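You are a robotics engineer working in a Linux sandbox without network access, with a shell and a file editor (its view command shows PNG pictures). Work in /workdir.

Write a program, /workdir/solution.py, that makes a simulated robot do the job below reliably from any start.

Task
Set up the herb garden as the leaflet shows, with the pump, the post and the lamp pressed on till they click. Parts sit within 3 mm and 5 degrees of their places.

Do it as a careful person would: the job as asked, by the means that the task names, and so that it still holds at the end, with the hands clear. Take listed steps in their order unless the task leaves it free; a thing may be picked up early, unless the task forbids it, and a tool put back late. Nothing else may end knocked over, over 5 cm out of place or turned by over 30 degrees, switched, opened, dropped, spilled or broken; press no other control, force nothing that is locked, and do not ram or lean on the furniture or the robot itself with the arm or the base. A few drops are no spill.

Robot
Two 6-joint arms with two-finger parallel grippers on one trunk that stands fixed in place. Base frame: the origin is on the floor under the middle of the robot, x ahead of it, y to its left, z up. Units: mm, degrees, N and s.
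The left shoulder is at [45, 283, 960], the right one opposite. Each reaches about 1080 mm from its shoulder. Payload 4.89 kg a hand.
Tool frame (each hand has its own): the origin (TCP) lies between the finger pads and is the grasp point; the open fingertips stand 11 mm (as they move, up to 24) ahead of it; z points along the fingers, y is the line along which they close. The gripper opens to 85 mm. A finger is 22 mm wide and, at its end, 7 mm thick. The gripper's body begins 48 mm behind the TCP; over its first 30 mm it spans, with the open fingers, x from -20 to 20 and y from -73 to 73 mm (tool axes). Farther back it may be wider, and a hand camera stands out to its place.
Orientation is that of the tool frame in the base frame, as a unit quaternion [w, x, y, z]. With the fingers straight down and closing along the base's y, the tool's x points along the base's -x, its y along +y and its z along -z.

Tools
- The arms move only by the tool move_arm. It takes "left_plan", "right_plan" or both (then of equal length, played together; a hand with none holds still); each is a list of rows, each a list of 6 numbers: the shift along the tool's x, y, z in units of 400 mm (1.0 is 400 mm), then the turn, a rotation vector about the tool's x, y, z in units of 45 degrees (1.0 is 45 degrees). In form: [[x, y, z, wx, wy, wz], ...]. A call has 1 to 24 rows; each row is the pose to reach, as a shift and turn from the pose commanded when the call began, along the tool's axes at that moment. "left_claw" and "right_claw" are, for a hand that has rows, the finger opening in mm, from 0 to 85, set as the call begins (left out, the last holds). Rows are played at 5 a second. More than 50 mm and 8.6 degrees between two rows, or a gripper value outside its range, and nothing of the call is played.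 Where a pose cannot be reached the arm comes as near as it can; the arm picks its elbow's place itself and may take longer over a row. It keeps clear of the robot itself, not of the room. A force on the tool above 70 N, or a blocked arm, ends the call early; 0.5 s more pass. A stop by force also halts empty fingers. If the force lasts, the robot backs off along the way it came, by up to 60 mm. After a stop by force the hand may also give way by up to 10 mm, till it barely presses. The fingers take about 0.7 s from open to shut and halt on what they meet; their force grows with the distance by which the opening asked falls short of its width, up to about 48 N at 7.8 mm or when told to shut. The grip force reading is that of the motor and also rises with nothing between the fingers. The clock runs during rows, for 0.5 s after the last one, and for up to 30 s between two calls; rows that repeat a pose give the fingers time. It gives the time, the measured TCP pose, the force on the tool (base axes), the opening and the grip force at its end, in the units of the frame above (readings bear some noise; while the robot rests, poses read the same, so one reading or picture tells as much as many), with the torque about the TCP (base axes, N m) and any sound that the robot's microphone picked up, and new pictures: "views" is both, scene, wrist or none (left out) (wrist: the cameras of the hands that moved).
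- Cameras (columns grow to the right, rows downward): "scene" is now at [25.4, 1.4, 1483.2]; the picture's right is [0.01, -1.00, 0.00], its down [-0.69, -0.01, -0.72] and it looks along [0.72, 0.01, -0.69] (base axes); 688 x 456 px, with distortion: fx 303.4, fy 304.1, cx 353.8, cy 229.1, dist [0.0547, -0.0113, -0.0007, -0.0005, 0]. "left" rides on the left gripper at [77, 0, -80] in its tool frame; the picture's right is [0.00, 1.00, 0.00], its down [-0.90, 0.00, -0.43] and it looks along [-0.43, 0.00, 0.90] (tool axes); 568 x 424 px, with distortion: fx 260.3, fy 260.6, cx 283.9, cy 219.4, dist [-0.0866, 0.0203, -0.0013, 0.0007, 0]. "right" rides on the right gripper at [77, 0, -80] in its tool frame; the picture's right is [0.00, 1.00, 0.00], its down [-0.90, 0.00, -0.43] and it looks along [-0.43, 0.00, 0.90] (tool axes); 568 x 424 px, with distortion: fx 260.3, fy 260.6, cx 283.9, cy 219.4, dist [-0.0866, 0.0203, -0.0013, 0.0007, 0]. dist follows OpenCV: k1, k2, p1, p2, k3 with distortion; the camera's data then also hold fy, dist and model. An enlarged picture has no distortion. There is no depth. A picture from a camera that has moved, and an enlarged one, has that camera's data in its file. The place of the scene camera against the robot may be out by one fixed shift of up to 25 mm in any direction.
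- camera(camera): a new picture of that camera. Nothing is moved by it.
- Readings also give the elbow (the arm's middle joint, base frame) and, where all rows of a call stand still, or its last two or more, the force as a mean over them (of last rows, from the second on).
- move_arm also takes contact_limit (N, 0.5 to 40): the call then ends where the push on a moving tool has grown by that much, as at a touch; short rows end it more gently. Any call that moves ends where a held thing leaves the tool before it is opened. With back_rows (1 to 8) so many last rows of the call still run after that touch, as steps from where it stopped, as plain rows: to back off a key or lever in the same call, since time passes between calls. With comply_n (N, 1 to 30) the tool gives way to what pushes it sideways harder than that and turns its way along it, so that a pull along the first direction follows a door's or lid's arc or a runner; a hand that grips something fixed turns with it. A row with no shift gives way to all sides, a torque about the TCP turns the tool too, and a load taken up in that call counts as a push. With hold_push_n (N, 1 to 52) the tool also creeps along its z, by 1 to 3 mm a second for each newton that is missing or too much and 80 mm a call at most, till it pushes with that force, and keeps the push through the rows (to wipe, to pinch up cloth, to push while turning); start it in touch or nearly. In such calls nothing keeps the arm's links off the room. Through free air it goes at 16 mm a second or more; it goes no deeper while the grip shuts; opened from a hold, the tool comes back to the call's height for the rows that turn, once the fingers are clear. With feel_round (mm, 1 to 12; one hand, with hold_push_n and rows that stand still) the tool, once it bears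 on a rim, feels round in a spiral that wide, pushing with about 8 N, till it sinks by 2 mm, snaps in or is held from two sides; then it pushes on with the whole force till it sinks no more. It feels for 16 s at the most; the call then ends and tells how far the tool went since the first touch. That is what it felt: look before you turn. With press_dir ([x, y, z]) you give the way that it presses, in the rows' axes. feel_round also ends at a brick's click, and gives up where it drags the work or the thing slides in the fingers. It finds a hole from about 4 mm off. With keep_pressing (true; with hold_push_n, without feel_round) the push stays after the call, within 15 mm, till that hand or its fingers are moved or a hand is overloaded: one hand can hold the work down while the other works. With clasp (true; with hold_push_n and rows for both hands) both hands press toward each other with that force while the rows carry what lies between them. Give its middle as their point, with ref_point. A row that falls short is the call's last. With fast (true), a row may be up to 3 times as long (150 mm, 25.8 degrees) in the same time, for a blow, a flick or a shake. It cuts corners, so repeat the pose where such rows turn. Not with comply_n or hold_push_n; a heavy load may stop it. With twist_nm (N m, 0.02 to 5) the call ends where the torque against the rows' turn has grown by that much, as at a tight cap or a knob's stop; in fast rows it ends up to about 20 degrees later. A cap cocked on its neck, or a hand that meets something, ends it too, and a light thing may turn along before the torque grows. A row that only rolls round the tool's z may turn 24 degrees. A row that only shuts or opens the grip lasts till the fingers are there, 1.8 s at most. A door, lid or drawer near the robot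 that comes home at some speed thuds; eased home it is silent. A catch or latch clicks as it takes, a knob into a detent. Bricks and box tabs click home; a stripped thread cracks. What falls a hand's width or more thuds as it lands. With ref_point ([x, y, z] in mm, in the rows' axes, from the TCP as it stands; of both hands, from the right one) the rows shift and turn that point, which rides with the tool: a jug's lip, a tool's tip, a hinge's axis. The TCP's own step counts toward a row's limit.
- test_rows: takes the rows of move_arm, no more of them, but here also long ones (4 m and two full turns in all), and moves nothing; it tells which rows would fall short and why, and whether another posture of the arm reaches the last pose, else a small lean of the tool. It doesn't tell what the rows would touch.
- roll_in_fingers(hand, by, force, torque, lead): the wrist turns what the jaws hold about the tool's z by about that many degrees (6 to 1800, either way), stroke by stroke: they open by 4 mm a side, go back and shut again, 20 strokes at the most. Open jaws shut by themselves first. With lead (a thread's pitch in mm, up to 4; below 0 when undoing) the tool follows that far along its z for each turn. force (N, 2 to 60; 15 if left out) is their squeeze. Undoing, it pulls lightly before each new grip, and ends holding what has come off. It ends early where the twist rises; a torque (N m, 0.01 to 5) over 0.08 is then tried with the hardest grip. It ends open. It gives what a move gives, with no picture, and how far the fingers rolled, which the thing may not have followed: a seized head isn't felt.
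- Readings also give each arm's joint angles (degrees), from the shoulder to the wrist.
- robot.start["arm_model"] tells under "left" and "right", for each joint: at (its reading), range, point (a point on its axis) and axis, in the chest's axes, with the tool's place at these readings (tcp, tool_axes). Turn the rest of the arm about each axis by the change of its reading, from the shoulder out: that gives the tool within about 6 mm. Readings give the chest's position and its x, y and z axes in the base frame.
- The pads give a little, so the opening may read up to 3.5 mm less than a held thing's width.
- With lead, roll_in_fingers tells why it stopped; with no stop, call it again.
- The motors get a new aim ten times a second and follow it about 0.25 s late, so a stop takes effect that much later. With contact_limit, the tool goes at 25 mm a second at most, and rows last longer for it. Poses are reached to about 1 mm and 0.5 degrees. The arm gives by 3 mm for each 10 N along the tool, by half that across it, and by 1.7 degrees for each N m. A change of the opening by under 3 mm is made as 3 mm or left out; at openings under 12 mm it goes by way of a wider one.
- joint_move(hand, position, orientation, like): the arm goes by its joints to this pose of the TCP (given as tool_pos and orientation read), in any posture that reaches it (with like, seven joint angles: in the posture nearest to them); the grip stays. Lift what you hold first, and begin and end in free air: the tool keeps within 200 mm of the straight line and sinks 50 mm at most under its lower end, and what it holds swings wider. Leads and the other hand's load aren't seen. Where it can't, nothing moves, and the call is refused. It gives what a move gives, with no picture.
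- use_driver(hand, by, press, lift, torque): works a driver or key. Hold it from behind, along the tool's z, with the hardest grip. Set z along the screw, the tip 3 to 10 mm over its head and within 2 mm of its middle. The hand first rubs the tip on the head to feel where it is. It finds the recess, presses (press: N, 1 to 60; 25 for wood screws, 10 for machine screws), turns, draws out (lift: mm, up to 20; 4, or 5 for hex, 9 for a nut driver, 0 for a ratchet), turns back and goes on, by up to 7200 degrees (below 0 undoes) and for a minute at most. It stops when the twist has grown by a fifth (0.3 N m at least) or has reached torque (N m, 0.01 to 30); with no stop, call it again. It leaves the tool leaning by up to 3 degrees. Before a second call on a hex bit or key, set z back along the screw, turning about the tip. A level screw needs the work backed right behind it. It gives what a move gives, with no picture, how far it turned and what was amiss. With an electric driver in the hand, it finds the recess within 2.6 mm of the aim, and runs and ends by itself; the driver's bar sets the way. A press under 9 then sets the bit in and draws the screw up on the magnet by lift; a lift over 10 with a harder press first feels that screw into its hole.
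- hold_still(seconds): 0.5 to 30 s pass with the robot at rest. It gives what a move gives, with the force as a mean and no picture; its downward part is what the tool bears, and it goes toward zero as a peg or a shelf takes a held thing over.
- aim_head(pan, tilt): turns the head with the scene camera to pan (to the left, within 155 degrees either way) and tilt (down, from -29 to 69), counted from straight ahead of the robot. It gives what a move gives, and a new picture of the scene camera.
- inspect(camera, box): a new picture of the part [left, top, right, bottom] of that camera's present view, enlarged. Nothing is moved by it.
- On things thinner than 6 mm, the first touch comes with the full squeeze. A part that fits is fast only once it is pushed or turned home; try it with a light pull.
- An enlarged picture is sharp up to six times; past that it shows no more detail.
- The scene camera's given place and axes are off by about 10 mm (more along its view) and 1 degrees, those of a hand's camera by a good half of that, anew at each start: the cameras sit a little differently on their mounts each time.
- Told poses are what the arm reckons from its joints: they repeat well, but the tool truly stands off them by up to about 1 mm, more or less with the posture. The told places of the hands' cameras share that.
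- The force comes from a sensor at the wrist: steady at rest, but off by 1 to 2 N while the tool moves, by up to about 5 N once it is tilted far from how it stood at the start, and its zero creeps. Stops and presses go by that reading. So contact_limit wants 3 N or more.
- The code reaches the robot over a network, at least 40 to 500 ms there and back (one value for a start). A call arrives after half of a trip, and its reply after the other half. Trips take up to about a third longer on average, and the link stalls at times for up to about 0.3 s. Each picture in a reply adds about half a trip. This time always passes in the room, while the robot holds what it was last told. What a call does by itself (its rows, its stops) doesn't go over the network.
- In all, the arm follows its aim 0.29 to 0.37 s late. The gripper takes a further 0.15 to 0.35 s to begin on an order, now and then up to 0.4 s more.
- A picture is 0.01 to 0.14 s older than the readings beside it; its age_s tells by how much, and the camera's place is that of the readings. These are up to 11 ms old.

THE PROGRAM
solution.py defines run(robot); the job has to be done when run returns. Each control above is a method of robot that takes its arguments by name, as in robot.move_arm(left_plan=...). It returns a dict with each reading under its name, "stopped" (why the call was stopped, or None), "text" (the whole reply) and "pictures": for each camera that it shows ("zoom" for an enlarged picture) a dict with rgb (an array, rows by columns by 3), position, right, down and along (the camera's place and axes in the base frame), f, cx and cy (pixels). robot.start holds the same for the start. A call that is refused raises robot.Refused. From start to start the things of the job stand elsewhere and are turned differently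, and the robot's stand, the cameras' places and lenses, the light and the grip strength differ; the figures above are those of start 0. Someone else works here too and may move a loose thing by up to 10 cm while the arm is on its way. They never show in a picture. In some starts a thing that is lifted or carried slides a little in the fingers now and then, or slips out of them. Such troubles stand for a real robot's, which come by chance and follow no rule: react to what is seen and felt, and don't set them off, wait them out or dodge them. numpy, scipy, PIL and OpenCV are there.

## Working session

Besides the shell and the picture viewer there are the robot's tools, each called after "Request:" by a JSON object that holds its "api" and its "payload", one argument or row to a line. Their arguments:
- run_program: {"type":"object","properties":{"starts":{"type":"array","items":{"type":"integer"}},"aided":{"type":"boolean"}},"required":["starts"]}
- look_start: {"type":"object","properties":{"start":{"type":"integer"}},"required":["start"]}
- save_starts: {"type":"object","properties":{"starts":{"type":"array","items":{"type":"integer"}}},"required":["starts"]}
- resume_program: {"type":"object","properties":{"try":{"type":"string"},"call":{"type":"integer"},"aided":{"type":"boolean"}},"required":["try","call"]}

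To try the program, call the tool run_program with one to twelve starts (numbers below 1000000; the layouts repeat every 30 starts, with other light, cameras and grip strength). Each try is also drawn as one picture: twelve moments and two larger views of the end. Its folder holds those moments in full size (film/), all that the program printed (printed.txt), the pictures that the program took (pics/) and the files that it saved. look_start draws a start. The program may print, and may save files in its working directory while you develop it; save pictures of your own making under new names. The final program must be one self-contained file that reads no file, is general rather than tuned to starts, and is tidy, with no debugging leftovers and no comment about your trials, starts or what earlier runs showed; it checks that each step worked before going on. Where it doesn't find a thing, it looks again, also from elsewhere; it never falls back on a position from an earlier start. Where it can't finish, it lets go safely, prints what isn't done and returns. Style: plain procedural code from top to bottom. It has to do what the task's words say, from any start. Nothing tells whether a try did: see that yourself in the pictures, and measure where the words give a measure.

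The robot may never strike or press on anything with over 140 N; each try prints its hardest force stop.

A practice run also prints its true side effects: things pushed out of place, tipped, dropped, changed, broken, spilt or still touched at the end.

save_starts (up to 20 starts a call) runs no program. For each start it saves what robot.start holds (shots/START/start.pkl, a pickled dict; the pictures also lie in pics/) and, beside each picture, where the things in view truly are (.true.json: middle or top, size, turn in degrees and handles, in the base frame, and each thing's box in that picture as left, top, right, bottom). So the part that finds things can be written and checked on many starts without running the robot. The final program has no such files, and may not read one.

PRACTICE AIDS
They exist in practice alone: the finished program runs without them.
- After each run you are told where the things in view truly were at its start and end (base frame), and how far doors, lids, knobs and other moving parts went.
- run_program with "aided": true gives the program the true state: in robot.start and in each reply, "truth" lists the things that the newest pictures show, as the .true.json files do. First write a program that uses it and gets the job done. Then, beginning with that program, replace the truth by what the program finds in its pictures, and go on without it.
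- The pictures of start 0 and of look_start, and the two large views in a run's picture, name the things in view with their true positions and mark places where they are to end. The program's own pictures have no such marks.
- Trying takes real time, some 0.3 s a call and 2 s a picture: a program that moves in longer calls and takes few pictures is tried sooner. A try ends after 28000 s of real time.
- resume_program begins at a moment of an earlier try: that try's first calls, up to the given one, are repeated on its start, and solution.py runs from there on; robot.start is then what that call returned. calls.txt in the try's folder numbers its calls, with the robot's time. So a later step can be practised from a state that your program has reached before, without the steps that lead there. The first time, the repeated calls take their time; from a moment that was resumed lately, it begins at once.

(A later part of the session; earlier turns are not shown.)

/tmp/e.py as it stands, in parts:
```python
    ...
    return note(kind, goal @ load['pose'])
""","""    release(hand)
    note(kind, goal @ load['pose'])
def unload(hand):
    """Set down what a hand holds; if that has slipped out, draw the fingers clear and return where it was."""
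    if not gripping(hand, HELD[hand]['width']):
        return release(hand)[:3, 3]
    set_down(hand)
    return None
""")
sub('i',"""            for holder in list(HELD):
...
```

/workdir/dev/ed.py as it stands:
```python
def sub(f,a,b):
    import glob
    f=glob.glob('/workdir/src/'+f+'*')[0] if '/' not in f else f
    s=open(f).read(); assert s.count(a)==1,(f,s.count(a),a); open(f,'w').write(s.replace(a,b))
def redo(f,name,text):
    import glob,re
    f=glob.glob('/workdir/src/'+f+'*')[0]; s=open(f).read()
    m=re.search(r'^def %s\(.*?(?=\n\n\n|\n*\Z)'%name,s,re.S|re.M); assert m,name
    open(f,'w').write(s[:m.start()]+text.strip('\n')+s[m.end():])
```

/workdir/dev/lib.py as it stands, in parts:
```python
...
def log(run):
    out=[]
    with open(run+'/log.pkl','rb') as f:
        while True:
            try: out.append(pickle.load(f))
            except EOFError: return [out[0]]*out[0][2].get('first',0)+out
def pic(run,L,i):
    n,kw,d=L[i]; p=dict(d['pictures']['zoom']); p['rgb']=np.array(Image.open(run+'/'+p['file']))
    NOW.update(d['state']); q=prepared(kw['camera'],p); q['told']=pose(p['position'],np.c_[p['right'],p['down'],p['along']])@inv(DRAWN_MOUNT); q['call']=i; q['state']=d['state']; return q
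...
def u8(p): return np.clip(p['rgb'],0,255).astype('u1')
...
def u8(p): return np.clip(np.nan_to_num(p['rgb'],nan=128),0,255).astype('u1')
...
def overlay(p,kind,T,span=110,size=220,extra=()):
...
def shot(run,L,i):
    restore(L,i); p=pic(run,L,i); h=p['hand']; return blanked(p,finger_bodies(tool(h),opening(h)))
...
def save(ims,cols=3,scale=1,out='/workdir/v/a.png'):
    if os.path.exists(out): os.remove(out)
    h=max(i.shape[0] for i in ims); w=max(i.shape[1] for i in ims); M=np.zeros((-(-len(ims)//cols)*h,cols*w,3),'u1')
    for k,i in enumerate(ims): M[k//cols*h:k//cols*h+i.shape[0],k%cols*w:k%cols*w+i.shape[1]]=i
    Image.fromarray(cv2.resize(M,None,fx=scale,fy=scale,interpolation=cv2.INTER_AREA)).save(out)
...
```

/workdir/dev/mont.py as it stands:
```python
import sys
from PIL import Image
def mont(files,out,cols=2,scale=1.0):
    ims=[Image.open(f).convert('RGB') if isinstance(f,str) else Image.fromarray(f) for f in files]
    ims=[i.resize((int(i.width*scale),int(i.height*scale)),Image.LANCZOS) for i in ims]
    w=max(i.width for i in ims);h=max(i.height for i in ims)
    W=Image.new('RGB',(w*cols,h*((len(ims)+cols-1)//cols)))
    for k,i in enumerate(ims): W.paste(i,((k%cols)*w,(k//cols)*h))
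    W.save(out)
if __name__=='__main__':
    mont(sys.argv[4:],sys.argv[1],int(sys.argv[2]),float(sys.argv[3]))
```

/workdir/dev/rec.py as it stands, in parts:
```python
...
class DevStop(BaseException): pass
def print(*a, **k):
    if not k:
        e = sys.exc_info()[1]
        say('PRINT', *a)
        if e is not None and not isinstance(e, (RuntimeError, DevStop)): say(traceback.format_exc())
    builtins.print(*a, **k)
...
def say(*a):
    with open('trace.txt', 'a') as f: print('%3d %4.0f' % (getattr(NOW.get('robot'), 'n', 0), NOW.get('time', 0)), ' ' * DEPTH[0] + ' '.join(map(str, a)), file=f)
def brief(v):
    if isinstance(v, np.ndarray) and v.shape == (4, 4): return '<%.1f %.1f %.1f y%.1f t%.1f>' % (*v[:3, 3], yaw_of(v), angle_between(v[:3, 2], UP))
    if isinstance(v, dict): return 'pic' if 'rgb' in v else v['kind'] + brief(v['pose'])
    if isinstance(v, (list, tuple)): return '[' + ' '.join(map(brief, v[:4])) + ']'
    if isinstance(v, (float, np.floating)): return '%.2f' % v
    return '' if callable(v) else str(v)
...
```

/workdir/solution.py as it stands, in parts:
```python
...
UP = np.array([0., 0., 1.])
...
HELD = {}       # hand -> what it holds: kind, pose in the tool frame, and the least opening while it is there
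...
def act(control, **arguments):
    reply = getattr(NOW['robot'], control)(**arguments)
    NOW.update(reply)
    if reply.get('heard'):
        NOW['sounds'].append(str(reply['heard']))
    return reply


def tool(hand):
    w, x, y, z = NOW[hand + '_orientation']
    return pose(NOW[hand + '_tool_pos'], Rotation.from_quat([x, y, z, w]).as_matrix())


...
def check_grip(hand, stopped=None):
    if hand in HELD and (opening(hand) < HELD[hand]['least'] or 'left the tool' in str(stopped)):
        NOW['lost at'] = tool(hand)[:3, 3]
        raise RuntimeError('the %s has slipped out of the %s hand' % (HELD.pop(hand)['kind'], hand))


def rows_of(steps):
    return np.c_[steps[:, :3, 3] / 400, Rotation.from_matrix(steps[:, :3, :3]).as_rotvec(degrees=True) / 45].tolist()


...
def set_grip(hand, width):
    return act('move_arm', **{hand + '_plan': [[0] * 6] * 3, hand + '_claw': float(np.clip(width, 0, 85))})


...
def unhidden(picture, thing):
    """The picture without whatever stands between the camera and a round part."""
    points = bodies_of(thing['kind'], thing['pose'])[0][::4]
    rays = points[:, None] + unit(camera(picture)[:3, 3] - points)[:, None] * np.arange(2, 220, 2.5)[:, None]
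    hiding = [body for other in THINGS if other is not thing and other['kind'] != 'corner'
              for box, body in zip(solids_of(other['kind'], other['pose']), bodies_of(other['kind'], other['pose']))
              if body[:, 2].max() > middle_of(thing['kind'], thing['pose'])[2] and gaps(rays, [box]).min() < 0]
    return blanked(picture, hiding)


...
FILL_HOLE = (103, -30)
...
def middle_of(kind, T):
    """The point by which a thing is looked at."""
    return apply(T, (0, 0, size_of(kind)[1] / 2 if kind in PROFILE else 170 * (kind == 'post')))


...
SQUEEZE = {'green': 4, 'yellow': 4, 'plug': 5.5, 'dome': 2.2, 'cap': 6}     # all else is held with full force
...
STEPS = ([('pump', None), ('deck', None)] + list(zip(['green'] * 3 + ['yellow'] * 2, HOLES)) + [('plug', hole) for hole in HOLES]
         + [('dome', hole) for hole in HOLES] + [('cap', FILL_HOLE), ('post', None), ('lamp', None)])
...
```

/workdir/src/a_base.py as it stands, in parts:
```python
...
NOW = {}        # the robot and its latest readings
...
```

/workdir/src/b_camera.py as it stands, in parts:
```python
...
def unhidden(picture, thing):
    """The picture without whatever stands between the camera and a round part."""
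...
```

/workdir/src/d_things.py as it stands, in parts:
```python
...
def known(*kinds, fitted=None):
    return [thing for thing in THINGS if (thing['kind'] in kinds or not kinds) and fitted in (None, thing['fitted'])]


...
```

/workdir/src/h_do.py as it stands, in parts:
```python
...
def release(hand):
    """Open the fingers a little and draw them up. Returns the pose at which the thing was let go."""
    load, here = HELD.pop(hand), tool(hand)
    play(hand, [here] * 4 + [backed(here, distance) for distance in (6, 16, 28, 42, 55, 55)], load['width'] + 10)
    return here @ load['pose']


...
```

```bash
cd /workdir && python3 - <<'EOF'
s=open('/tmp/e.py').read()
a=s.index('''""","""    release(hand)''')
b=s.index('''""")''',s.index('    return None\n',a))
s=s[:a]+'""",'+"'''"+s[a+7:b]+"''')"+s[b+4:]
open('/tmp/e.py','w').write(s)
EOF
python3 /tmp/e.py; grep -n "least'\|lost at" src/*.py dev/rec.py; sed -n '/^def set_down/,/^def run/p' src/i_run.py
```

```text
def set_down(hand):
    """Put a held thing down: a round part on the bare table, any other back where it came from."""
    load = HELD[hand]
    kind = load['kind']
    try:
        goal = resting_place(hand) if kind in PROFILE else load['from'] @ inv(load['pose'])
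        travel(hand, raised(goal, 45))
        slide(hand, raised(goal, -8), 3, contact_limit=4)
    except RuntimeError:
        check_grip(hand)
        slide(hand, raised(tool(hand), TABLE - tool(hand)[2, 3]), 4, contact_limit=5)
        goal = tool(hand)
    release(hand)
    note(kind, goal @ load['pose'])


def unload(hand):
    """Set down what a hand holds; if that has slipped out, draw the fingers clear and return where it was."""
    if not gripping(hand, HELD[hand]['width']):
        return release(hand)[:3, 3]
    set_down(hand)
    return None


def settled(hand, kind, hole):
    """Press a thing home where it needs that, and check that it sits in its place. Returns its pose, or None."""
    if kind in CLICKS and clicked() or kind in ('plug', 'cap') + CLICKS and tamp(hand, kind, hole):
        return place_of(kind, hole)
    return deck_sits(hand) if kind == 'deck' else sits(hand, kind, hole)


def fit(kind, hole):
    """One step of the leaflet: fetch a thing, put it in its place and see that it sits there. Tells whether that is sure."""
    hand = 'left' if kind in ('deck', 'lamp') else 'right'
    spot = None if known(kind, fitted=False) else np.mean(AREA[hand], 0)
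    for attempt in range(12):
        try:
            NOW['sounds'].clear()
            for holder in list(HELD):
                spot = unload(holder)
                if spot is not None and norm((spot - place_of(kind, hole)[:3, 3])[:2]) < 10:     # it may have dropped in
                    T = settled(holder, kind, hole)
                    if T is not None:
                        note(kind, T, fitted=True)
                        return True
            if spot is not None:
                search(hand, kind, spot)
            hand, thing = choose(known(kind, fitted=False), place_of(kind, hole))
            spot = middle_of(kind, thing['pose'])
            if kind in ('deck', 'lamp'):
                measure_garden(hand)
            if not pick(hand, thing, place_of(kind, hole)):
                continue
            if way_up(thing['pose']) != 'top' and passable(kind, inv(HELD[hand]['pose']), HELD[hand]['width']):
                hand = hand_over(hand, place_of(kind, hole))
            if kind in PROFILE and not well_held(hand, place_of(kind, hole)):
                continue
            insert(hand, kind, hole)
            thing = note(kind, release(hand))
            T = settled(hand, kind, hole)
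            forget([thing])
            count, spot = len(known(kind)), None
            if T is None:
                seen_near(hand, kind, thing['pose'][:3, 3])
            if len(known(kind)) <= count:
                note(kind, place_of(kind, hole) if T is None else T, fitted=True)
                return T is not None
        except Exception as trouble:
            print('Trying again, as', trouble)
            spot = tool(hand)[:3, 3]
    raise RuntimeError('the %s could not be fitted' % kind)


def run(robot):
```

```bash
cd /workdir && cat > /tmp/e.py <<'EOF'
exec(open('/workdir/dev/ed.py').read())
sub('i',"            NOW['sounds'].clear()\n            for holder","            for holder")
sub('i',"    for attempt in range(12):\n        try:","    NOW['sounds'].clear()\n    for _ in range(12):\n        try:")
EOF
python3 /tmp/e.py; for s in 91 110; do echo == $s; grep -B4 -A9 "=pick False" runs/029_start$s/trace.txt | cut -c1-135 | grep -v " seen_near r\|=seen_near\|=choose\|=pick\| search \|fit_garden\|well_held"; done; grep -c "fit_loose False" runs/029*/trace.txt | tr '\n' ' ' | sed 's/runs.029_start//g; s/.trace.txt//g'
```

```text
== 91
308  731  pick right cap<860.2 -172.1 734.6 y0.0 t0.1> <920.9 14.8 817.7 y13.8 t0.1>
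312  740   =fit_loose False cap<860.2 -172.1 734.6 y0.0 t0.1> s0.00 b0.00
316  747   =fit_loose False cap<860.2 -172.1 734.6 y0.0 t0.1> s0.00 b0.00
322  757    =list_parts None [cap<860.2 -172.2 734.5 y0.0 t0.1>]
322  757  pick right cap<860.2 -172.2 734.5 y0.0 t0.1> <920.9 14.8 817.7 y13.8 t0.1>
324  764   =fit_loose False cap<860.2 -172.2 734.5 y0.0 t0.1> s0.00 b0.00
328  770   =fit_loose False cap<860.2 -172.2 734.5 y0.0 t0.1> s0.00 b0.00
334  780    =list_parts None [cap<860.0 -172.3 734.9 y0.0 t0.0>]
334  780  pick right cap<860.0 -172.3 734.9 y0.0 t0.0> <920.9 14.8 817.7 y13.8 t0.1>
336  786   =fit_loose True cap<858.9 -172.9 734.7 y0.0 t0.1> s0.59 b0.77
338  792   =clasp True <849.7 -175.0 776.1 y-165.1 t156.1> F[0.6 2.1 0.9] w24.0 g26
== 110
 57  145  =set_down pump<838.0 -350.6 765.2 y-59.9 t90.0> 
 57  145  pick right pump<838.0 -350.6 765.2 y-59.9 t90.0> <867.5 58.6 741.9 y-176.5 t0.0>
 61  151   =fit_loose False pump<838.0 -350.6 765.2 y-59.9 t90.0> s0.05 b0.02
 67  163    =list_parts None [pump<794.6 -379.2 774.2 y121.0 t104.9>]
 67  163  pick right pump<794.6 -379.2 774.2 y121.0 t104.9> <867.5 58.6 741.9 y-176.5 t0.0>
 71  170   =fit_loose True pump<794.7 -379.4 773.9 y121.2 t104.3> s0.65 b0.78
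 73  174   =fit_loose True pump<794.8 -379.4 773.9 y121.2 t104.3> s0.65 b0.80
 75  180   =clasp True <803.0 -394.3 784.0 y117.8 t177.6> F[ 0.1 -0.7  0.5] w32.7 g61
101:0 103:0 104:5 105:0 107:0 108:0 110:1 90:0 91:4 95:2 97:5 98:0 
```

```bash
cd /workdir && python3 - <<'EOF'
exec(open('/workdir/dev/lib.py').read())
run='/workdir/runs/029_start91'; L=log(run); ims=[]
for i in (311,313,315):
    p=shot(run,L,i); th=known('cap')[0]; q=unhidden(p,th)
    ims+=[overlay(p,'cap',th['pose'],160,260),overlay(q,'cap',th['pose'],160,260)][:2 if i==311 else 2]
print([ (t['kind'],t['pose'][:3,3].round()) for t in known(fitted=False)])
save(ims,6,.8)
EOF
```

```text
[('corner', array([ 580., -590.,  730.])), ('rack', array([ 770., -280.,  748.])), ('card', array([777., 391., 737.])), ('lamp', array([847., 427., 772.])), ('leaflet', array([1044.,   92.,  733.])), ('post', array([ 860., -280.,  735.])), ('cap', array([ 860., -172.,  735.]))]
```

View /workdir/v/a.png

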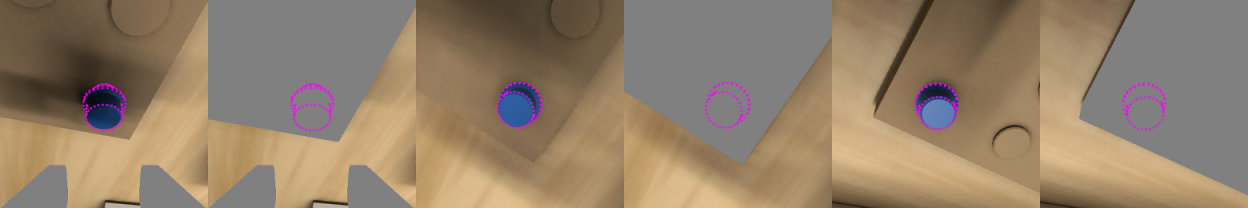

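```bash
cd /workdir && cat > /tmp/e.py <<'EOF'
exec(open('/workdir/dev/ed.py').read())
sub('b',"> middle_of(thing['kind'], thing['pose'])[2] and","> middle_of(thing['kind'], thing['pose'])[2] + 5 and")
EOF
python3 /tmp/e.py; cat > dev/drop.py <<'EOF'

# dev only: forced drops
import random as _r
_play, _fit, _run2 = play, fit, run
PLAN = {}
def play(hand, poses, grip=None, **options):
    load = HELD.get(hand)
    if load and load['kind'] in PLAN and grip is None:
        kind = load['kind']
        if PLAN[kind] < len(poses):
            k = PLAN.pop(kind)
            if k and _play(hand, poses[:k], **options): return 'early'
            act('move_arm', **{hand + '_plan': rows_of(inv(tool(hand)) @ np.array([poses[k]] * 2)), hand + '_claw': min(load['width'] + 14., 85.)})
            say('FORCED DROP', kind, brief(tool(hand) @ load['pose']))
            set_grip(hand, load['width'] - SQUEEZE.get(kind, load['width']))
            check_grip(hand)
            poses = poses[k:]
        else:
            PLAN[kind] -= len(poses)
    return _play(hand, poses, grip, **options)
def fit(kind, hole):
    try: return _fit(kind, hole)
    except (DevStop, RuntimeError):
        print('GAVE UP', kind); TROUBLE.clear()
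        for h in list(HELD): unload(h)
        if kind in ('deck', 'post') or NOW['robot'].n > LIMIT[0]: raise DevStop()
        return True
def run(robot):
    _r.seed(int(robot.start['pictures']['scene']['rgb'].sum()))
    LIMIT[1] = 3
    STEPS[:] = MODE_STEPS
    for kind, most in MODE_DROPS.items(): PLAN[kind] = _r.randrange(4, most)
    _run2(robot)
EOF
cat > dev/modeA.py <<'EOF'
MODE_STEPS = [('pump', None), ('deck', None), ('cap', FILL_HOLE), ('post', None), ('lamp', None)]
MODE_DROPS = {'pump': 60, 'deck': 45, 'cap': 45, 'post': 60, 'lamp': 50}
EOF
cat dev.sh build.sh; ./build.sh src/*.py dev/rec.py dev/modeA.py dev/drop.py; python3 -c "import ast;ast.parse(open('solution.py').read())"
```

```text
#!/bin/bash
cd /workdir; ./build.sh src/*.py dev/rec.py "$@"
#!/bin/bash
# ./build.sh files... -> solution.py
cd /workdir; cat "$@" > solution.py; python3 -m py_compile solution.py
```

Request:
{"api": "run_program", "payload": {
  "starts": [0,5,9,12,19,21,24,25]
}}

```text
start 0: the program ran to its end; ended at 559 s after 268 calls; force stops 0; side effects: none; picture: runs/030_start0/film.png
truly, at the start (base frame, mm): garden tank middle [845.0, 36.0, 777.0], turned 75.0 degrees; planting deck middle [694.0, 370.0, 756.0], turned -90.0 degrees; green pod basket middle [674.0, -124.0, 759.0], turned 80.0 degrees; peat plug middle [730.0, -172.0, 767.0], turned -90.0 degrees; pod dome middle [792.0, -172.0, 765.0], turned -90.0 degrees; green pod basket middle [607.0, -215.0, 759.0], turned 178.0 degrees; peat plug middle [730.0, -226.0, 767.0], turned -90.0 degrees; pod dome middle [616.0, -334.0, 747.0], turned -91.0 degrees; green pod basket middle [675.0, -334.0, 764.0], turned -90.0 degrees; peat plug middle [730.0, -280.0, 767.0], turned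 -90.0 degrees; pod dome middle [792.0, -280.0, 765.0], turned -90.0 degrees; yellow pod basket middle [675.0, -226.0, 764.0], turned -90.0 degrees; peat plug middle [730.0, -334.0, 767.0], turned -90.0 degrees; pod dome middle [954.0, -253.0, 747.0], turned 38.0 degrees; yellow pod basket middle [646.0, -438.0, 759.0], turned -36.0 degrees; peat plug middle [730.0, -388.0, 767.0], turned -90.0 degrees
truly, at the end (base frame, mm): garden tank middle [822.0, 32.0, 777.0], turned 89.0 degrees; planting deck middle [836.0, 32.0, 831.0], turned 89.0 degrees; green pod basket middle [674.0, -124.0, 759.0], turned 80.0 degrees; peat plug middle [730.0, -172.0, 767.0], turned -90.0 degrees; pod dome middle [792.0, -172.0, 765.0], turned -90.0 degrees; green pod basket middle [607.0, -215.0, 759.0], turned 178.0 degrees; peat plug middle [730.0, -226.0, 767.0], turned -90.0 degrees; pod dome middle [616.0, -334.0, 747.0], turned -91.0 degrees; green pod basket middle [675.0, -334.0, 764.0], turned -90.0 degrees; peat plug middle [730.0, -280.0, 767.0], turned -90.0 degrees; pod dome middle [792.0, -280.0, 765.0], turned -90.0 degrees; yellow pod basket middle [675.0, -226.0, 764.0], turned -90.0 degrees; peat plug middle [730.0, -334.0, 767.0], turned -90.0 degrees; pod dome middle [954.0, -253.0, 747.0], turned 38.0 degrees; yellow pod basket middle [646.0, -438.0, 759.0], turned -36.0 degrees; peat plug middle [730.0, -388.0, 767.0], turned -90.0 degrees
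Trying again, as the pump has slipped out of the right hand
GAVE UP pump
Trying again, as the deck has slipped out of the left hand
Trying again, as the cap has slipped out of the right hand
Trying again, as the post has slipped out of the right hand
Trying again, as the lamp has slipped out of the left hand
The herb garden is set up.
cpu 45

start 5: the program ran to its end; ended at 419 s after 177 calls; force stops 0; side effects: none; picture: runs/030_start5/film.png
truly, at the start (base frame, mm): garden tank middle [827.0, 8.0, 777.0], turned 7.0 degrees; planting deck middle [674.0, 349.0, 756.0], turned -90.0 degrees; green pod basket middle [675.0, -172.0, 764.0], turned -90.0 degrees; peat plug middle [671.0, -125.0, 762.0], turned -57.0 degrees; pod dome middle [792.0, -172.0, 765.0], turned -90.0 degrees; green pod basket middle [610.0, -191.0, 759.0], turned 118.0 degrees; peat plug middle [730.0, -226.0, 767.0], turned -90.0 degrees; pod dome middle [957.0, -240.0, 747.0], turned -72.0 degrees; green pod basket middle [613.0, -298.0, 759.0], turned -55.0 degrees; peat plug middle [730.0, -280.0, 767.0], turned -90.0 degrees; pod dome middle [792.0, -280.0, 765.0], turned -90.0 degrees; yellow pod basket middle [603.0, -360.0, 759.0], turned -48.0 degrees; peat plug middle [675.0, -334.0, 767.0], turned 96.0 degrees; pod dome middle [726.0, -362.0, 765.0], turned -85.0 degrees; yellow pod basket middle [701.0, -434.0, 759.0], turned -72.0 degrees; peat plug middle [642.0, -438.0, 762.0], turned -157.0 degrees
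truly, at the end (base frame, mm): garden tank middle [829.0, 10.0, 777.0], turned 8.0 degrees; planting deck middle [832.0, -4.0, 831.0], turned 8.0 degrees; green pod basket middle [675.0, -172.0, 764.0], turned -90.0 degrees; peat plug middle [671.0, -125.0, 762.0], turned -57.0 degrees; pod dome middle [792.0, -172.0, 765.0], turned -90.0 degrees; green pod basket middle [610.0, -191.0, 759.0], turned 118.0 degrees; peat plug middle [730.0, -226.0, 767.0], turned -90.0 degrees; pod dome middle [957.0, -240.0, 747.0], turned -72.0 degrees; green pod basket middle [613.0, -298.0, 759.0], turned -55.0 degrees; peat plug middle [730.0, -280.0, 767.0], turned -90.0 degrees; pod dome middle [792.0, -280.0, 765.0], turned -90.0 degrees; yellow pod basket middle [603.0, -360.0, 759.0], turned -48.0 degrees; peat plug middle [675.0, -334.0, 767.0], turned 96.0 degrees; pod dome middle [726.0, -362.0, 765.0], turned -85.0 degrees; yellow pod basket middle [701.0, -434.0, 759.0], turned -72.0 degrees; peat plug middle [642.0, -438.0, 762.0], turned -157.0 degrees
Trying again, as the pump has slipped out of the left hand
Trying again, as the deck has slipped out of the left hand
Trying again, as the post has slipped out of the right hand
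GAVE UP post
dev stop
cpu 53

start 9: the program ran to its end; ended at 504 s after 179 calls; force stops 0; side effects: none; picture: runs/030_start9/film.png
truly, at the start (base frame, mm): garden tank middle [718.0, 32.0, 777.0], turned 127.0 degrees; planting deck middle [729.0, 380.0, 756.0], turned -85.0 degrees; green pod basket middle [675.0, -172.0, 764.0], turned -90.0 degrees; peat plug middle [730.0, -172.0, 767.0], turned -90.0 degrees; pod dome middle [868.0, -417.0, 765.0], turned 139.0 degrees; green pod basket middle [675.0, -280.0, 764.0], turned -90.0 degrees; peat plug middle [730.0, -226.0, 767.0], turned -90.0 degrees; pod dome middle [792.0, -226.0, 765.0], turned -90.0 degrees; green pod basket middle [611.0, -303.0, 759.0], turned -22.0 degrees; peat plug middle [628.0, -220.0, 762.0], turned 100.0 degrees; pod dome middle [922.0, -191.0, 747.0], turned -153.0 degrees; yellow pod basket middle [675.0, -226.0, 764.0], turned -90.0 degrees; peat plug middle [730.0, -334.0, 767.0], turned -90.0 degrees; pod dome middle [792.0, -334.0, 765.0], turned -90.0 degrees; yellow pod basket middle [675.0, -388.0, 764.0], turned -90.0 degrees; peat plug middle [748.0, -438.0, 762.0], turned -9.0 degrees
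truly, at the end (base frame, mm): garden tank middle [719.0, 36.0, 777.0], turned 127.0 degrees; planting deck middle [731.0, 44.0, 831.0], turned 127.0 degrees; green pod basket middle [675.0, -172.0, 764.0], turned -90.0 degrees; peat plug middle [730.0, -172.0, 767.0], turned -90.0 degrees; pod dome middle [868.0, -417.0, 765.0], turned 139.0 degrees; green pod basket middle [675.0, -280.0, 764.0], turned -90.0 degrees; peat plug middle [730.0, -226.0, 767.0], turned -90.0 degrees; pod dome middle [792.0, -226.0, 765.0], turned -90.0 degrees; green pod basket middle [611.0, -303.0, 759.0], turned -22.0 degrees; peat plug middle [628.0, -220.0, 762.0], turned 100.0 degrees; pod dome middle [922.0, -191.0, 747.0], turned -153.0 degrees; yellow pod basket middle [675.0, -226.0, 764.0], turned -90.0 degrees; peat plug middle [730.0, -334.0, 767.0], turned -90.0 degrees; pod dome middle [792.0, -334.0, 765.0], turned -90.0 degrees; yellow pod basket middle [675.0, -388.0, 764.0], turned -90.0 degrees; peat plug middle [748.0, -438.0, 762.0], turned -9.0 degrees
Trying again, as the pump has slipped out of the right hand
Trying again, as the post has slipped out of the right hand
GAVE UP post
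dev stop
cpu 66

start 12: the program ran to its end; ended at 1571 s after 633 calls; force stops 0; side effects: none; picture: runs/030_start12/film.png
truly, at the start (base frame, mm): garden tank middle [815.0, 73.0, 777.0], turned 8.0 degrees; planting deck middle [739.0, 432.0, 756.0], turned -84.0 degrees; green pod basket middle [725.0, -122.0, 764.0], turned -90.0 degrees; peat plug middle [941.0, -388.0, 762.0], turned 138.0 degrees; pod dome middle [842.0, -122.0, 765.0], turned -90.0 degrees; green pod basket middle [653.0, -211.0, 759.0], turned 174.0 degrees; peat plug middle [975.0, -192.0, 762.0], turned 4.0 degrees; pod dome middle [842.0, -176.0, 765.0], turned -90.0 degrees; green pod basket middle [725.0, -284.0, 764.0], turned -90.0 degrees; peat plug middle [661.0, -305.0, 762.0], turned 146.0 degrees; pod dome middle [842.0, -230.0, 765.0], turned -90.0 degrees; yellow pod basket middle [657.0, -156.0, 759.0], turned 173.0 degrees; peat plug middle [780.0, -284.0, 767.0], turned -90.0 degrees; pod dome middle [842.0, -284.0, 765.0], turned -90.0 degrees; yellow pod basket middle [682.0, -362.0, 759.0], turned 98.0 degrees; peat plug middle [780.0, -338.0, 767.0], turned -90.0 degrees
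truly, at the end (base frame, mm): garden tank middle [813.0, 71.0, 777.0], turned 7.0 degrees; planting deck middle [815.0, 57.0, 831.0], turned 7.0 degrees; green pod basket middle [731.0, -131.0, 764.0], turned -89.0 degrees; peat plug middle [941.0, -388.0, 762.0], turned 138.0 degrees; pod dome middle [848.0, -128.0, 765.0], turned -89.0 degrees; green pod basket middle [653.0, -211.0, 759.0], turned 174.0 degrees; peat plug middle [975.0, -192.0, 762.0], turned 4.0 degrees; pod dome middle [850.0, -182.0, 765.0], turned -89.0 degrees; green pod basket middle [735.0, -292.0, 764.0], turned -89.0 degrees; peat plug middle [661.0, -305.0, 762.0], turned 146.0 degrees; pod dome middle [851.0, -236.0, 765.0], turned -89.0 degrees; yellow pod basket middle [657.0, -156.0, 759.0], turned 173.0 degrees; peat plug middle [791.0, -292.0, 767.0], turned -89.0 degrees; pod dome middle [852.0, -290.0, 765.0], turned -89.0 degrees; yellow pod basket middle [682.0, -362.0, 759.0], turned 98.0 degrees; peat plug middle [792.0, -346.0, 767.0], turned -88.0 degrees
Trying again, as the pump has slipped out of the right hand
Trying again, as the deck has slipped out of the left hand
Trying again, as the cap has slipped out of the right hand
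Trying again, as the lamp has slipped out of the left hand
Trying again, as the lamp does not go into its place
Trying again, as the lamp does not go into its place
Trying again, as the lamp does not go into its place
Trying again, as the lamp has slipped out of the left hand
Trying again, as the lamp does not go into its place
Trying again, as the lamp does not go into its place
Trying again, as the lamp does not go into its place
Trying again, as the lamp does not go into its place
Trying again, as the lamp does not go into its place
Trying again, as the lamp does not go into its place
Trying again, as the lamp does not go into its place
GAVE UP lamp
Put in, but not seen to sit right: post.
cpu 99

start 19: the program ran to its end; ended at 461 s after 198 calls; force stops 0; side effects: none; picture: runs/030_start19/film.png
truly, at the start (base frame, mm): garden tank middle [827.0, 100.0, 777.0], turned 17.0 degrees; planting deck middle [738.0, 446.0, 756.0], turned -95.0 degrees; green pod basket middle [634.0, -105.0, 759.0], turned -40.0 degrees; peat plug middle [750.0, -122.0, 767.0], turned -90.0 degrees; pod dome middle [861.0, -123.0, 765.0], turned -179.0 degrees; green pod basket middle [695.0, -230.0, 764.0], turned -90.0 degrees; peat plug middle [750.0, -176.0, 767.0], turned -90.0 degrees; pod dome middle [958.0, -145.0, 747.0], turned -131.0 degrees; green pod basket middle [695.0, -284.0, 764.0], turned -90.0 degrees; peat plug middle [628.0, -317.0, 762.0], turned -78.0 degrees; pod dome middle [602.0, -185.0, 747.0], turned 135.0 degrees; yellow pod basket middle [695.0, -176.0, 764.0], turned -90.0 degrees; peat plug middle [750.0, -284.0, 767.0], turned -90.0 degrees; pod dome middle [809.0, -229.0, 765.0], turned 123.0 degrees; yellow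 pod basket middle [679.0, -385.0, 759.0], turned 96.0 degrees; peat plug middle [794.0, -76.0, 762.0], turned -55.0 degrees
truly, at the end (base frame, mm): garden tank middle [805.0, 79.0, 777.0], turned 17.0 degrees; planting deck middle [809.0, 66.0, 831.0], turned 17.0 degrees; green pod basket middle [634.0, -105.0, 759.0], turned -40.0 degrees; peat plug middle [750.0, -122.0, 767.0], turned -90.0 degrees; pod dome middle [861.0, -123.0, 765.0], turned -179.0 degrees; green pod basket middle [695.0, -230.0, 764.0], turned -90.0 degrees; peat plug middle [750.0, -176.0, 767.0], turned -90.0 degrees; pod dome middle [958.0, -145.0, 747.0], turned -131.0 degrees; green pod basket middle [695.0, -284.0, 764.0], turned -90.0 degrees; peat plug middle [628.0, -317.0, 762.0], turned -78.0 degrees; pod dome middle [602.0, -185.0, 747.0], turned 135.0 degrees; yellow pod basket middle [695.0, -176.0, 764.0], turned -90.0 degrees; peat plug middle [750.0, -284.0, 767.0], turned -90.0 degrees; pod dome middle [809.0, -229.0, 765.0], turned 123.0 degrees; yellow pod basket middle [679.0, -385.0, 759.0], turned 96.0 degrees; peat plug middle [794.0, -76.0, 762.0], turned -55.0 degrees
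Trying again, as the deck has slipped out of the left hand
Trying again, as the cap has slipped out of the right hand
The herb garden is set up.
cpu 37

start 21: the program ran to its end; ended at 544 s after 209 calls; force stops 0; side effects: none; picture: runs/030_start21/film.png
truly, at the start (base frame, mm): garden tank middle [857.0, 74.0, 777.0], turned -87.0 degrees; planting deck middle [739.0, 398.0, 756.0], turned -88.0 degrees; green pod basket middle [725.0, -122.0, 764.0], turned -90.0 degrees; peat plug middle [780.0, -122.0, 767.0], turned -90.0 degrees; pod dome middle [842.0, -122.0, 765.0], turned -90.0 degrees; green pod basket middle [660.0, -200.0, 759.0], turned -136.0 degrees; peat plug middle [780.0, -176.0, 767.0], turned -90.0 degrees; pod dome middle [842.0, -176.0, 765.0], turned -90.0 degrees; green pod basket middle [651.0, -269.0, 759.0], turned 41.0 degrees; peat plug middle [727.0, -176.0, 767.0], turned -144.0 degrees; pod dome middle [842.0, -230.0, 765.0], turned -90.0 degrees; yellow pod basket middle [675.0, -135.0, 759.0], turned 178.0 degrees; peat plug middle [780.0, -284.0, 767.0], turned -90.0 degrees; pod dome middle [982.0, -188.0, 747.0], turned -25.0 degrees; yellow pod basket middle [725.0, -338.0, 764.0], turned -90.0 degrees; peat plug middle [948.0, -388.0, 762.0], turned 34.0 degrees
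truly, at the end (base frame, mm): garden tank middle [775.0, 73.0, 777.0], turned -87.0 degrees; planting deck middle [761.0, 73.0, 831.0], turned -87.0 degrees; green pod basket middle [725.0, -122.0, 764.0], turned -90.0 degrees; peat plug middle [780.0, -122.0, 767.0], turned -90.0 degrees; pod dome middle [842.0, -122.0, 765.0], turned -90.0 degrees; green pod basket middle [660.0, -200.0, 759.0], turned -136.0 degrees; peat plug middle [780.0, -176.0, 767.0], turned -90.0 degrees; pod dome middle [842.0, -176.0, 765.0], turned -90.0 degrees; green pod basket middle [651.0, -269.0, 759.0], turned 41.0 degrees; peat plug middle [727.0, -176.0, 767.0], turned -144.0 degrees; pod dome middle [842.0, -230.0, 765.0], turned -90.0 degrees; yellow pod basket middle [675.0, -135.0, 759.0], turned 178.0 degrees; peat plug middle [780.0, -284.0, 767.0], turned -90.0 degrees; pod dome middle [982.0, -188.0, 747.0], turned -25.0 degrees; yellow pod basket middle [725.0, -338.0, 764.0], turned -90.0 degrees; peat plug middle [948.0, -388.0, 762.0], turned 34.0 degrees
Trying again, as the pump has slipped out of the right hand
Trying again, as the deck has slipped out of the left hand
Trying again, as the post has slipped out of the right hand
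GAVE UP post
dev stop
cpu 61

start 24: the program ran to its end; ended at 632 s after 250 calls; force stops 0; side effects: none; picture: runs/030_start24/film.png
truly, at the start (base frame, mm): garden tank middle [879.0, 36.0, 777.0], turned -31.0 degrees; planting deck middle [756.0, 354.0, 756.0], turned -84.0 degrees; green pod basket middle [677.0, -160.0, 759.0], turned -7.0 degrees; peat plug middle [780.0, -172.0, 767.0], turned -90.0 degrees; pod dome middle [842.0, -172.0, 765.0], turned -90.0 degrees; green pod basket middle [725.0, -280.0, 764.0], turned -90.0 degrees; peat plug middle [658.0, -270.0, 762.0], turned -32.0 degrees; pod dome middle [842.0, -226.0, 765.0], turned -90.0 degrees; green pod basket middle [725.0, -334.0, 764.0], turned -90.0 degrees; peat plug middle [666.0, -338.0, 762.0], turned -157.0 degrees; pod dome middle [842.0, -280.0, 765.0], turned -90.0 degrees; yellow pod basket middle [725.0, -226.0, 764.0], turned -90.0 degrees; peat plug middle [780.0, -334.0, 767.0], turned -90.0 degrees; pod dome middle [1008.0, -241.0, 747.0], turned 24.0 degrees; yellow pod basket middle [764.0, -435.0, 759.0], turned -28.0 degrees; peat plug middle [780.0, -388.0, 767.0], turned -90.0 degrees
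truly, at the end (base frame, mm): garden tank middle [832.0, 19.0, 777.0], turned -1.0 degrees; planting deck middle [831.0, 5.0, 831.0], turned -1.0 degrees; green pod basket middle [677.0, -160.0, 759.0], turned -7.0 degrees; peat plug middle [780.0, -172.0, 767.0], turned -90.0 degrees; pod dome middle [842.0, -172.0, 765.0], turned -90.0 degrees; green pod basket middle [725.0, -280.0, 764.0], turned -90.0 degrees; peat plug middle [658.0, -270.0, 762.0], turned -32.0 degrees; pod dome middle [843.0, -223.0, 766.0], turned -88.0 degrees; green pod basket middle [725.0, -334.0, 764.0], turned -90.0 degrees; peat plug middle [666.0, -338.0, 762.0], turned -157.0 degrees; pod dome middle [841.0, -283.0, 766.0], turned -90.0 degrees; yellow pod basket middle [725.0, -226.0, 764.0], turned -90.0 degrees; peat plug middle [780.0, -334.0, 767.0], turned -90.0 degrees; pod dome middle [1008.0, -241.0, 747.0], turned 24.0 degrees; yellow pod basket middle [764.0, -435.0, 759.0], turned -28.0 degrees; peat plug middle [780.0, -388.0, 767.0], turned -90.0 degrees
Trying again, as the pump has slipped out of the right hand
Trying again, as no loose pump is to be seen
Trying again, as no loose pump is to be seen
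Trying again, as no loose pump is to be seen
GAVE UP pump
The herb garden is set up.
cpu 61

start 25: the program ran to its end; ended at 613 s after 263 calls; force stops 0; side effects: none; picture: runs/030_start25/film.png
truly, at the start (base frame, mm): garden tank middle [768.0, 98.0, 777.0], turned -166.0 degrees; planting deck middle [708.0, 455.0, 756.0], turned -97.0 degrees; green pod basket middle [675.0, -122.0, 764.0], turned -90.0 degrees; peat plug middle [730.0, -122.0, 767.0], turned -90.0 degrees; pod dome middle [792.0, -122.0, 765.0], turned -90.0 degrees; green pod basket middle [603.0, -157.0, 759.0], turned 50.0 degrees; peat plug middle [730.0, -176.0, 767.0], turned -90.0 degrees; pod dome middle [933.0, -162.0, 747.0], turned -50.0 degrees; green pod basket middle [675.0, -284.0, 764.0], turned -90.0 degrees; peat plug middle [730.0, -230.0, 767.0], turned -90.0 degrees; pod dome middle [848.0, -181.0, 765.0], turned 8.0 degrees; yellow pod basket middle [609.0, -319.0, 759.0], turned -87.0 degrees; peat plug middle [730.0, -284.0, 767.0], turned -90.0 degrees; pod dome middle [618.0, -255.0, 747.0], turned -164.0 degrees; yellow pod basket middle [630.0, -372.0, 759.0], turned -78.0 degrees; peat plug middle [730.0, -338.0, 767.0], turned -90.0 degrees
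truly, at the end (base frame, mm): garden tank middle [765.0, 95.0, 777.0], turned -166.0 degrees; planting deck middle [762.0, 108.0, 831.0], turned -166.0 degrees; green pod basket middle [675.0, -123.0, 764.0], turned -90.0 degrees; peat plug middle [730.0, -123.0, 767.0], turned -90.0 degrees; pod dome middle [795.0, -123.0, 765.0], turned -90.0 degrees; green pod basket middle [603.0, -157.0, 759.0], turned 50.0 degrees; peat plug middle [730.0, -177.0, 767.0], turned -90.0 degrees; pod dome middle [933.0, -162.0, 747.0], turned -50.0 degrees; green pod basket middle [675.0, -285.0, 764.0], turned -90.0 degrees; peat plug middle [730.0, -232.0, 767.0], turned -88.0 degrees; pod dome middle [848.0, -180.0, 765.0], turned 8.0 degrees; yellow pod basket middle [609.0, -319.0, 759.0], turned -87.0 degrees; peat plug middle [730.0, -285.0, 767.0], turned -90.0 degrees; pod dome middle [618.0, -255.0, 747.0], turned -164.0 degrees; yellow pod basket middle [630.0, -372.0, 759.0], turned -78.0 degrees; peat plug middle [730.0, -339.0, 767.0], turned -90.0 degrees
Trying again, as the pump has slipped out of the right hand
Trying again, as the cap has slipped out of the right hand
Trying again, as the post has slipped out of the right hand
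Trying again, as the lamp has slipped out of the left hand
Put in, but not seen to sit right: lamp.
cpu 57
```

```bash
cd /workdir; for s in 0 5 9 12 19 21 24 25; do echo "== $s: $(grep -h "FORCED\|GAVE" runs/030_start$s/trace.txt | awk '{if($3=="FORCED") printf "[%s %s %s %s %s %s] ", $1,$5,$6,$7,$8,$10; else printf "GAVEUP@%s ",$1}')"; done
```

```text
== 0: [52 pump <864.1 -67.4 862.5 t0.3>] GAVEUP@98 [117 deck <836.7 32.3 871.0 t0.3>] [132 cap <941.2 -179.0 790.0 t0.2>] [205 post <756.9 32.7 822.6 t0.3>] [233 lamp <816.1 431.5 800.1 t9.1>] 
== 5: [55 pump <732.8 -45.8 862.0 t0.3>] [79 deck <674.5 348.7 783.5 t0.1>] [138 post <840.6 -186.4 883.0 t3.7>] GAVEUP@178 
== 9: [39 pump <935.8 -327.5 835.3 t90.2>] [104 deck <727.1 41.4 834.1 t0.1>] [136 post <818.8 -226.0 853.6 t0.3>] GAVEUP@180 
== 12: [41 pump <933.8 -312.5 775.6 t89.9>] [100 deck <738.1 431.8 870.1 t1.0>] [143 cap <854.5 -49.6 745.7 t0.2>] [197 post <804.9 138.7 783.8 t0.5>] [248 lamp <842.7 117.6 1048.7 t4.5>] GAVEUP@630 
== 19: [93 deck <738.6 446.4 870.2 t0.6>] [138 cap <916.0 64.5 831.5 t0.4>] [158 post <785.6 139.2 798.3 t0.1>] 
== 21: [58 pump <927.0 -310.9 868.8 t111.9>] [116 deck <753.9 179.9 870.9 t0.2>] [172 post <900.4 -158.7 854.2 t0.5>] GAVEUP@210 
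== 24: [56 pump <828.1 -262.2 977.4 t86.2>] GAVEUP@161 [214 post <833.9 85.5 798.2 t0.2>] 
== 25: [42 pump <793.3 -173.9 988.6 t60.3>] [131 cap <921.9 -112.3 858.5 t0.1>] [166 post <860.1 -230.6 784.2 t0.3>] [210 lamp <788.3 186.5 1051.8 t3.4>] 
```

```bash
cd /workdir && cat > aft.sh <<'EOF'
#!/bin/bash
# aft.sh run kind lines : condensed trace after the forced drop of a kind
f=/workdir/runs/$1/trace.txt; n=$(grep -n "FORCED DROP $2" $f | head -1 | cut -d: -f1)
tail -n +$((n+1)) $f | grep -v " seen_near [rl]\|=choose\|=pick\| pick \|fit_garden\|well_held\|None \[\]\|=release\|slipped" | head -$3 | cut -c1-${4:-110} | sed 's/  */ /g'
EOF
chmod +x aft.sh; echo == 0; ./aft.sh 030_start0 pump 16; echo == 24; ./aft.sh 030_start24 pump 6; echo == 5;  ./aft.sh 030_start5 post 12; echo == 9; ./aft.sh 030_start9 post 9; echo == 21; ./aft.sh 030_start21 post 9
```

```text
== 0
 57 129 =tamp False <863.0 -67.8 873.3 y134.5 t179.6> F[-0.1 0.2 0.1] w0.0 g39
 61 135 =sits None s0.21 [-0.9 1.4 -0.2 -0.3 -0.1 0. ]
 61 135 search right pump [864.1 -67.4 862.9]
 67 144 =seen_near False 
 73 156 =list_parts None [pump<849.8 -63.5 756.7 y-165.0 t89.5>]
 73 156 =seen_near True 
 77 164 =fit_loose False pump<849.8 -63.5 756.7 y-165.0 t89.5> s0.62 b0.50
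 77 164 search right pump [816.9 -72.2 757. ]
 84 176 =list_parts None [pump<849.3 -63.5 756.2 y-165.4 t87.6>]
 84 176 =seen_near True 
 88 184 =fit_loose False pump<849.3 -63.5 756.2 y-165.4 t87.6> s0.60 b0.53
 88 184 search right pump [816.3 -71.9 757.6]
 94 193 =list_parts None [pump<849.5 -63.0 757.3 y-165.2 t88.0>]
 94 193 =seen_near True 
 98 201 =fit_loose False pump<849.5 -63.0 757.3 y-165.2 t88.0> s0.59 b0.55
 98 201 search right pump [816.7 -71.7 758.5]
== 24
 58 172 search right pump [ 828. -262.3 977.1]
 65 187 =seen_near False 
 71 201 =seen_near False 
 92 248 PRINT Trying again, as no loose pump is to be seen
 92 248 search right pump [ 489.8 -339.6 1090.2]
100 270 =seen_near False 
== 5
140 330 search right post [ 840.6 -186.4 883. ]
147 342 =seen_near True 
152 359 =fit_loose True post<860.6 -192.8 763.5 y-81.1 t95.8> s0.47 b0.82
154 363 =fit_loose False post<860.6 -192.8 763.5 y-81.1 t95.8> s0.43 b0.82
154 363 search right post [998.3 -95. 740.5]
161 378 =seen_near True 
166 392 =fit_loose False post<1179.1 15.0 737.0 y-58.9 t89.8> s0.34 b0.82
166 392 search right post [1033.5 -72.7 737.7]
173 405 =seen_near True 
178 419 =fit_loose False post<1173.6 24.8 738.1 y-55.6 t90.2> s0.37 b0.82
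178 419 search right post [1033.3 -71.2 737.4]
178 419 PRINT GAVE UP post
== 9
138 392 search right post [ 818.8 -226. 853.6]
144 404 =seen_near False 
151 424 =seen_near True 
156 442 =fit_loose False post<571.9 70.9 726.7 y177.0 t90.8> s0.37 b0.84
156 442 search left post [570.9 -99. 724.4]
162 454 =seen_near True 
166 471 =fit_loose False post<862.1 -280.5 739.1 y-90.2 t0.9> s0.30 b0.84
170 478 =fit_loose False post<862.1 -280.5 739.1 y-90.2 t0.9> s0.29 b0.84
170 478 search right post [ 862.6 -283. 909.1]
== 21
174 452 search right post [ 900.4 -158.4 854.2]
180 462 =seen_near True 
184 475 =fit_loose False post<639.3 -51.9 757.0 y48.6 t87.7> s0.22 b0.87
184 475 search right post [ 766.7 -164.3 763.8]
191 490 =seen_near True 
193 499 =fit_loose False post<907.6 -230.6 738.1 y-90.0 t4.5> s0.24 b0.87
197 507 =fit_loose False post<907.6 -230.6 738.1 y-90.0 t4.5> s0.38 b0.87
197 507 search right post [ 920.7 -232.3 907.5]
204 521 =seen_near True 
```

```bash
cd /workdir && python3 - <<'EOF'
exec(open('/workdir/dev/lib.py').read())
ims=[]
for run,cs in (('0',(74,)),('24',(60,)),('5',(144,)),('9',(140,)),('21',(176,)),('12',(262,))):
    run='/workdir/runs/030_start'+run; L=log(run)
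    for c in cs:
        i=min(i for i in range(c,len(L)) if L[i][0]=='inspect')
        ims.append(cv2.putText((255*(u8(pic(run,L,i))/255.)**.7).astype('u1'),run[-2:]+':%d'%i,(5,25),0,.8,(255,0,0),2))
save(ims,3,.75)
EOF
./aft.sh 030_start12 post 14 120
```

```text
199 512 =lower inf <799.6 136.4 986.8 y-172.9 t157.0> F[-1. 1.1 3.3] w12.0 g56
202 517 =fit_load 0.76 post<67.8 0.9 191.9 y-0.1 t159.1>
203 517 =fit_load 0.80 post<67.6 1.1 192.0 y-0.0 t159.2>
203 517 =fit_seat True [<815.0 57.1 824.1 y7.4 t0.0> 0.93]
205 522 =line_up <800.0 136.0 993.3 y-172.5 t159.3> 
206 525 =lower 26.97 <799.8 135.8 1020.3 y-172.5 t159.2> F[-0.2 -0.3 1.3] w12.0 g57
207 527 =press None <799.6 135.8 1020.3 y-172.5 t159.1> F[-0.9 -0.4 11.7] w12.0 g56
208 529 =press None <799.8 136.3 1020.3 y-172.5 t159.1> F[-0.3 -0.6 22.4] w12.0 g57
209 532 =press None <799.4 135.9 1020.2 y-172.5 t158.5> F[ 0.6 0.2 29.1] w12.0 g56
210 534 =press None <800.6 135.7 1020.1 y-172.6 t158.5> F[ 1.6 1.7 38.2] w12.0 g56
211 537 =press None <799.7 135.7 1019.9 y-172.6 t158.5> F[ 3.3 1.6 46.1] w12.0 g56
212 539 =press None <799.8 135.7 1012.0 y-172.6 t159.0> F[ 3.3 1.5 46.5] w12.0 g56
213 542 =press None <799.9 135.9 1011.9 y-172.7 t159.0> F[ 0.9 -0.3 3.1] w12.0 g56
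213 542 ! move_arm stopped= [array([ 799.7, 135.9, 1064.9])] heard=thud
```

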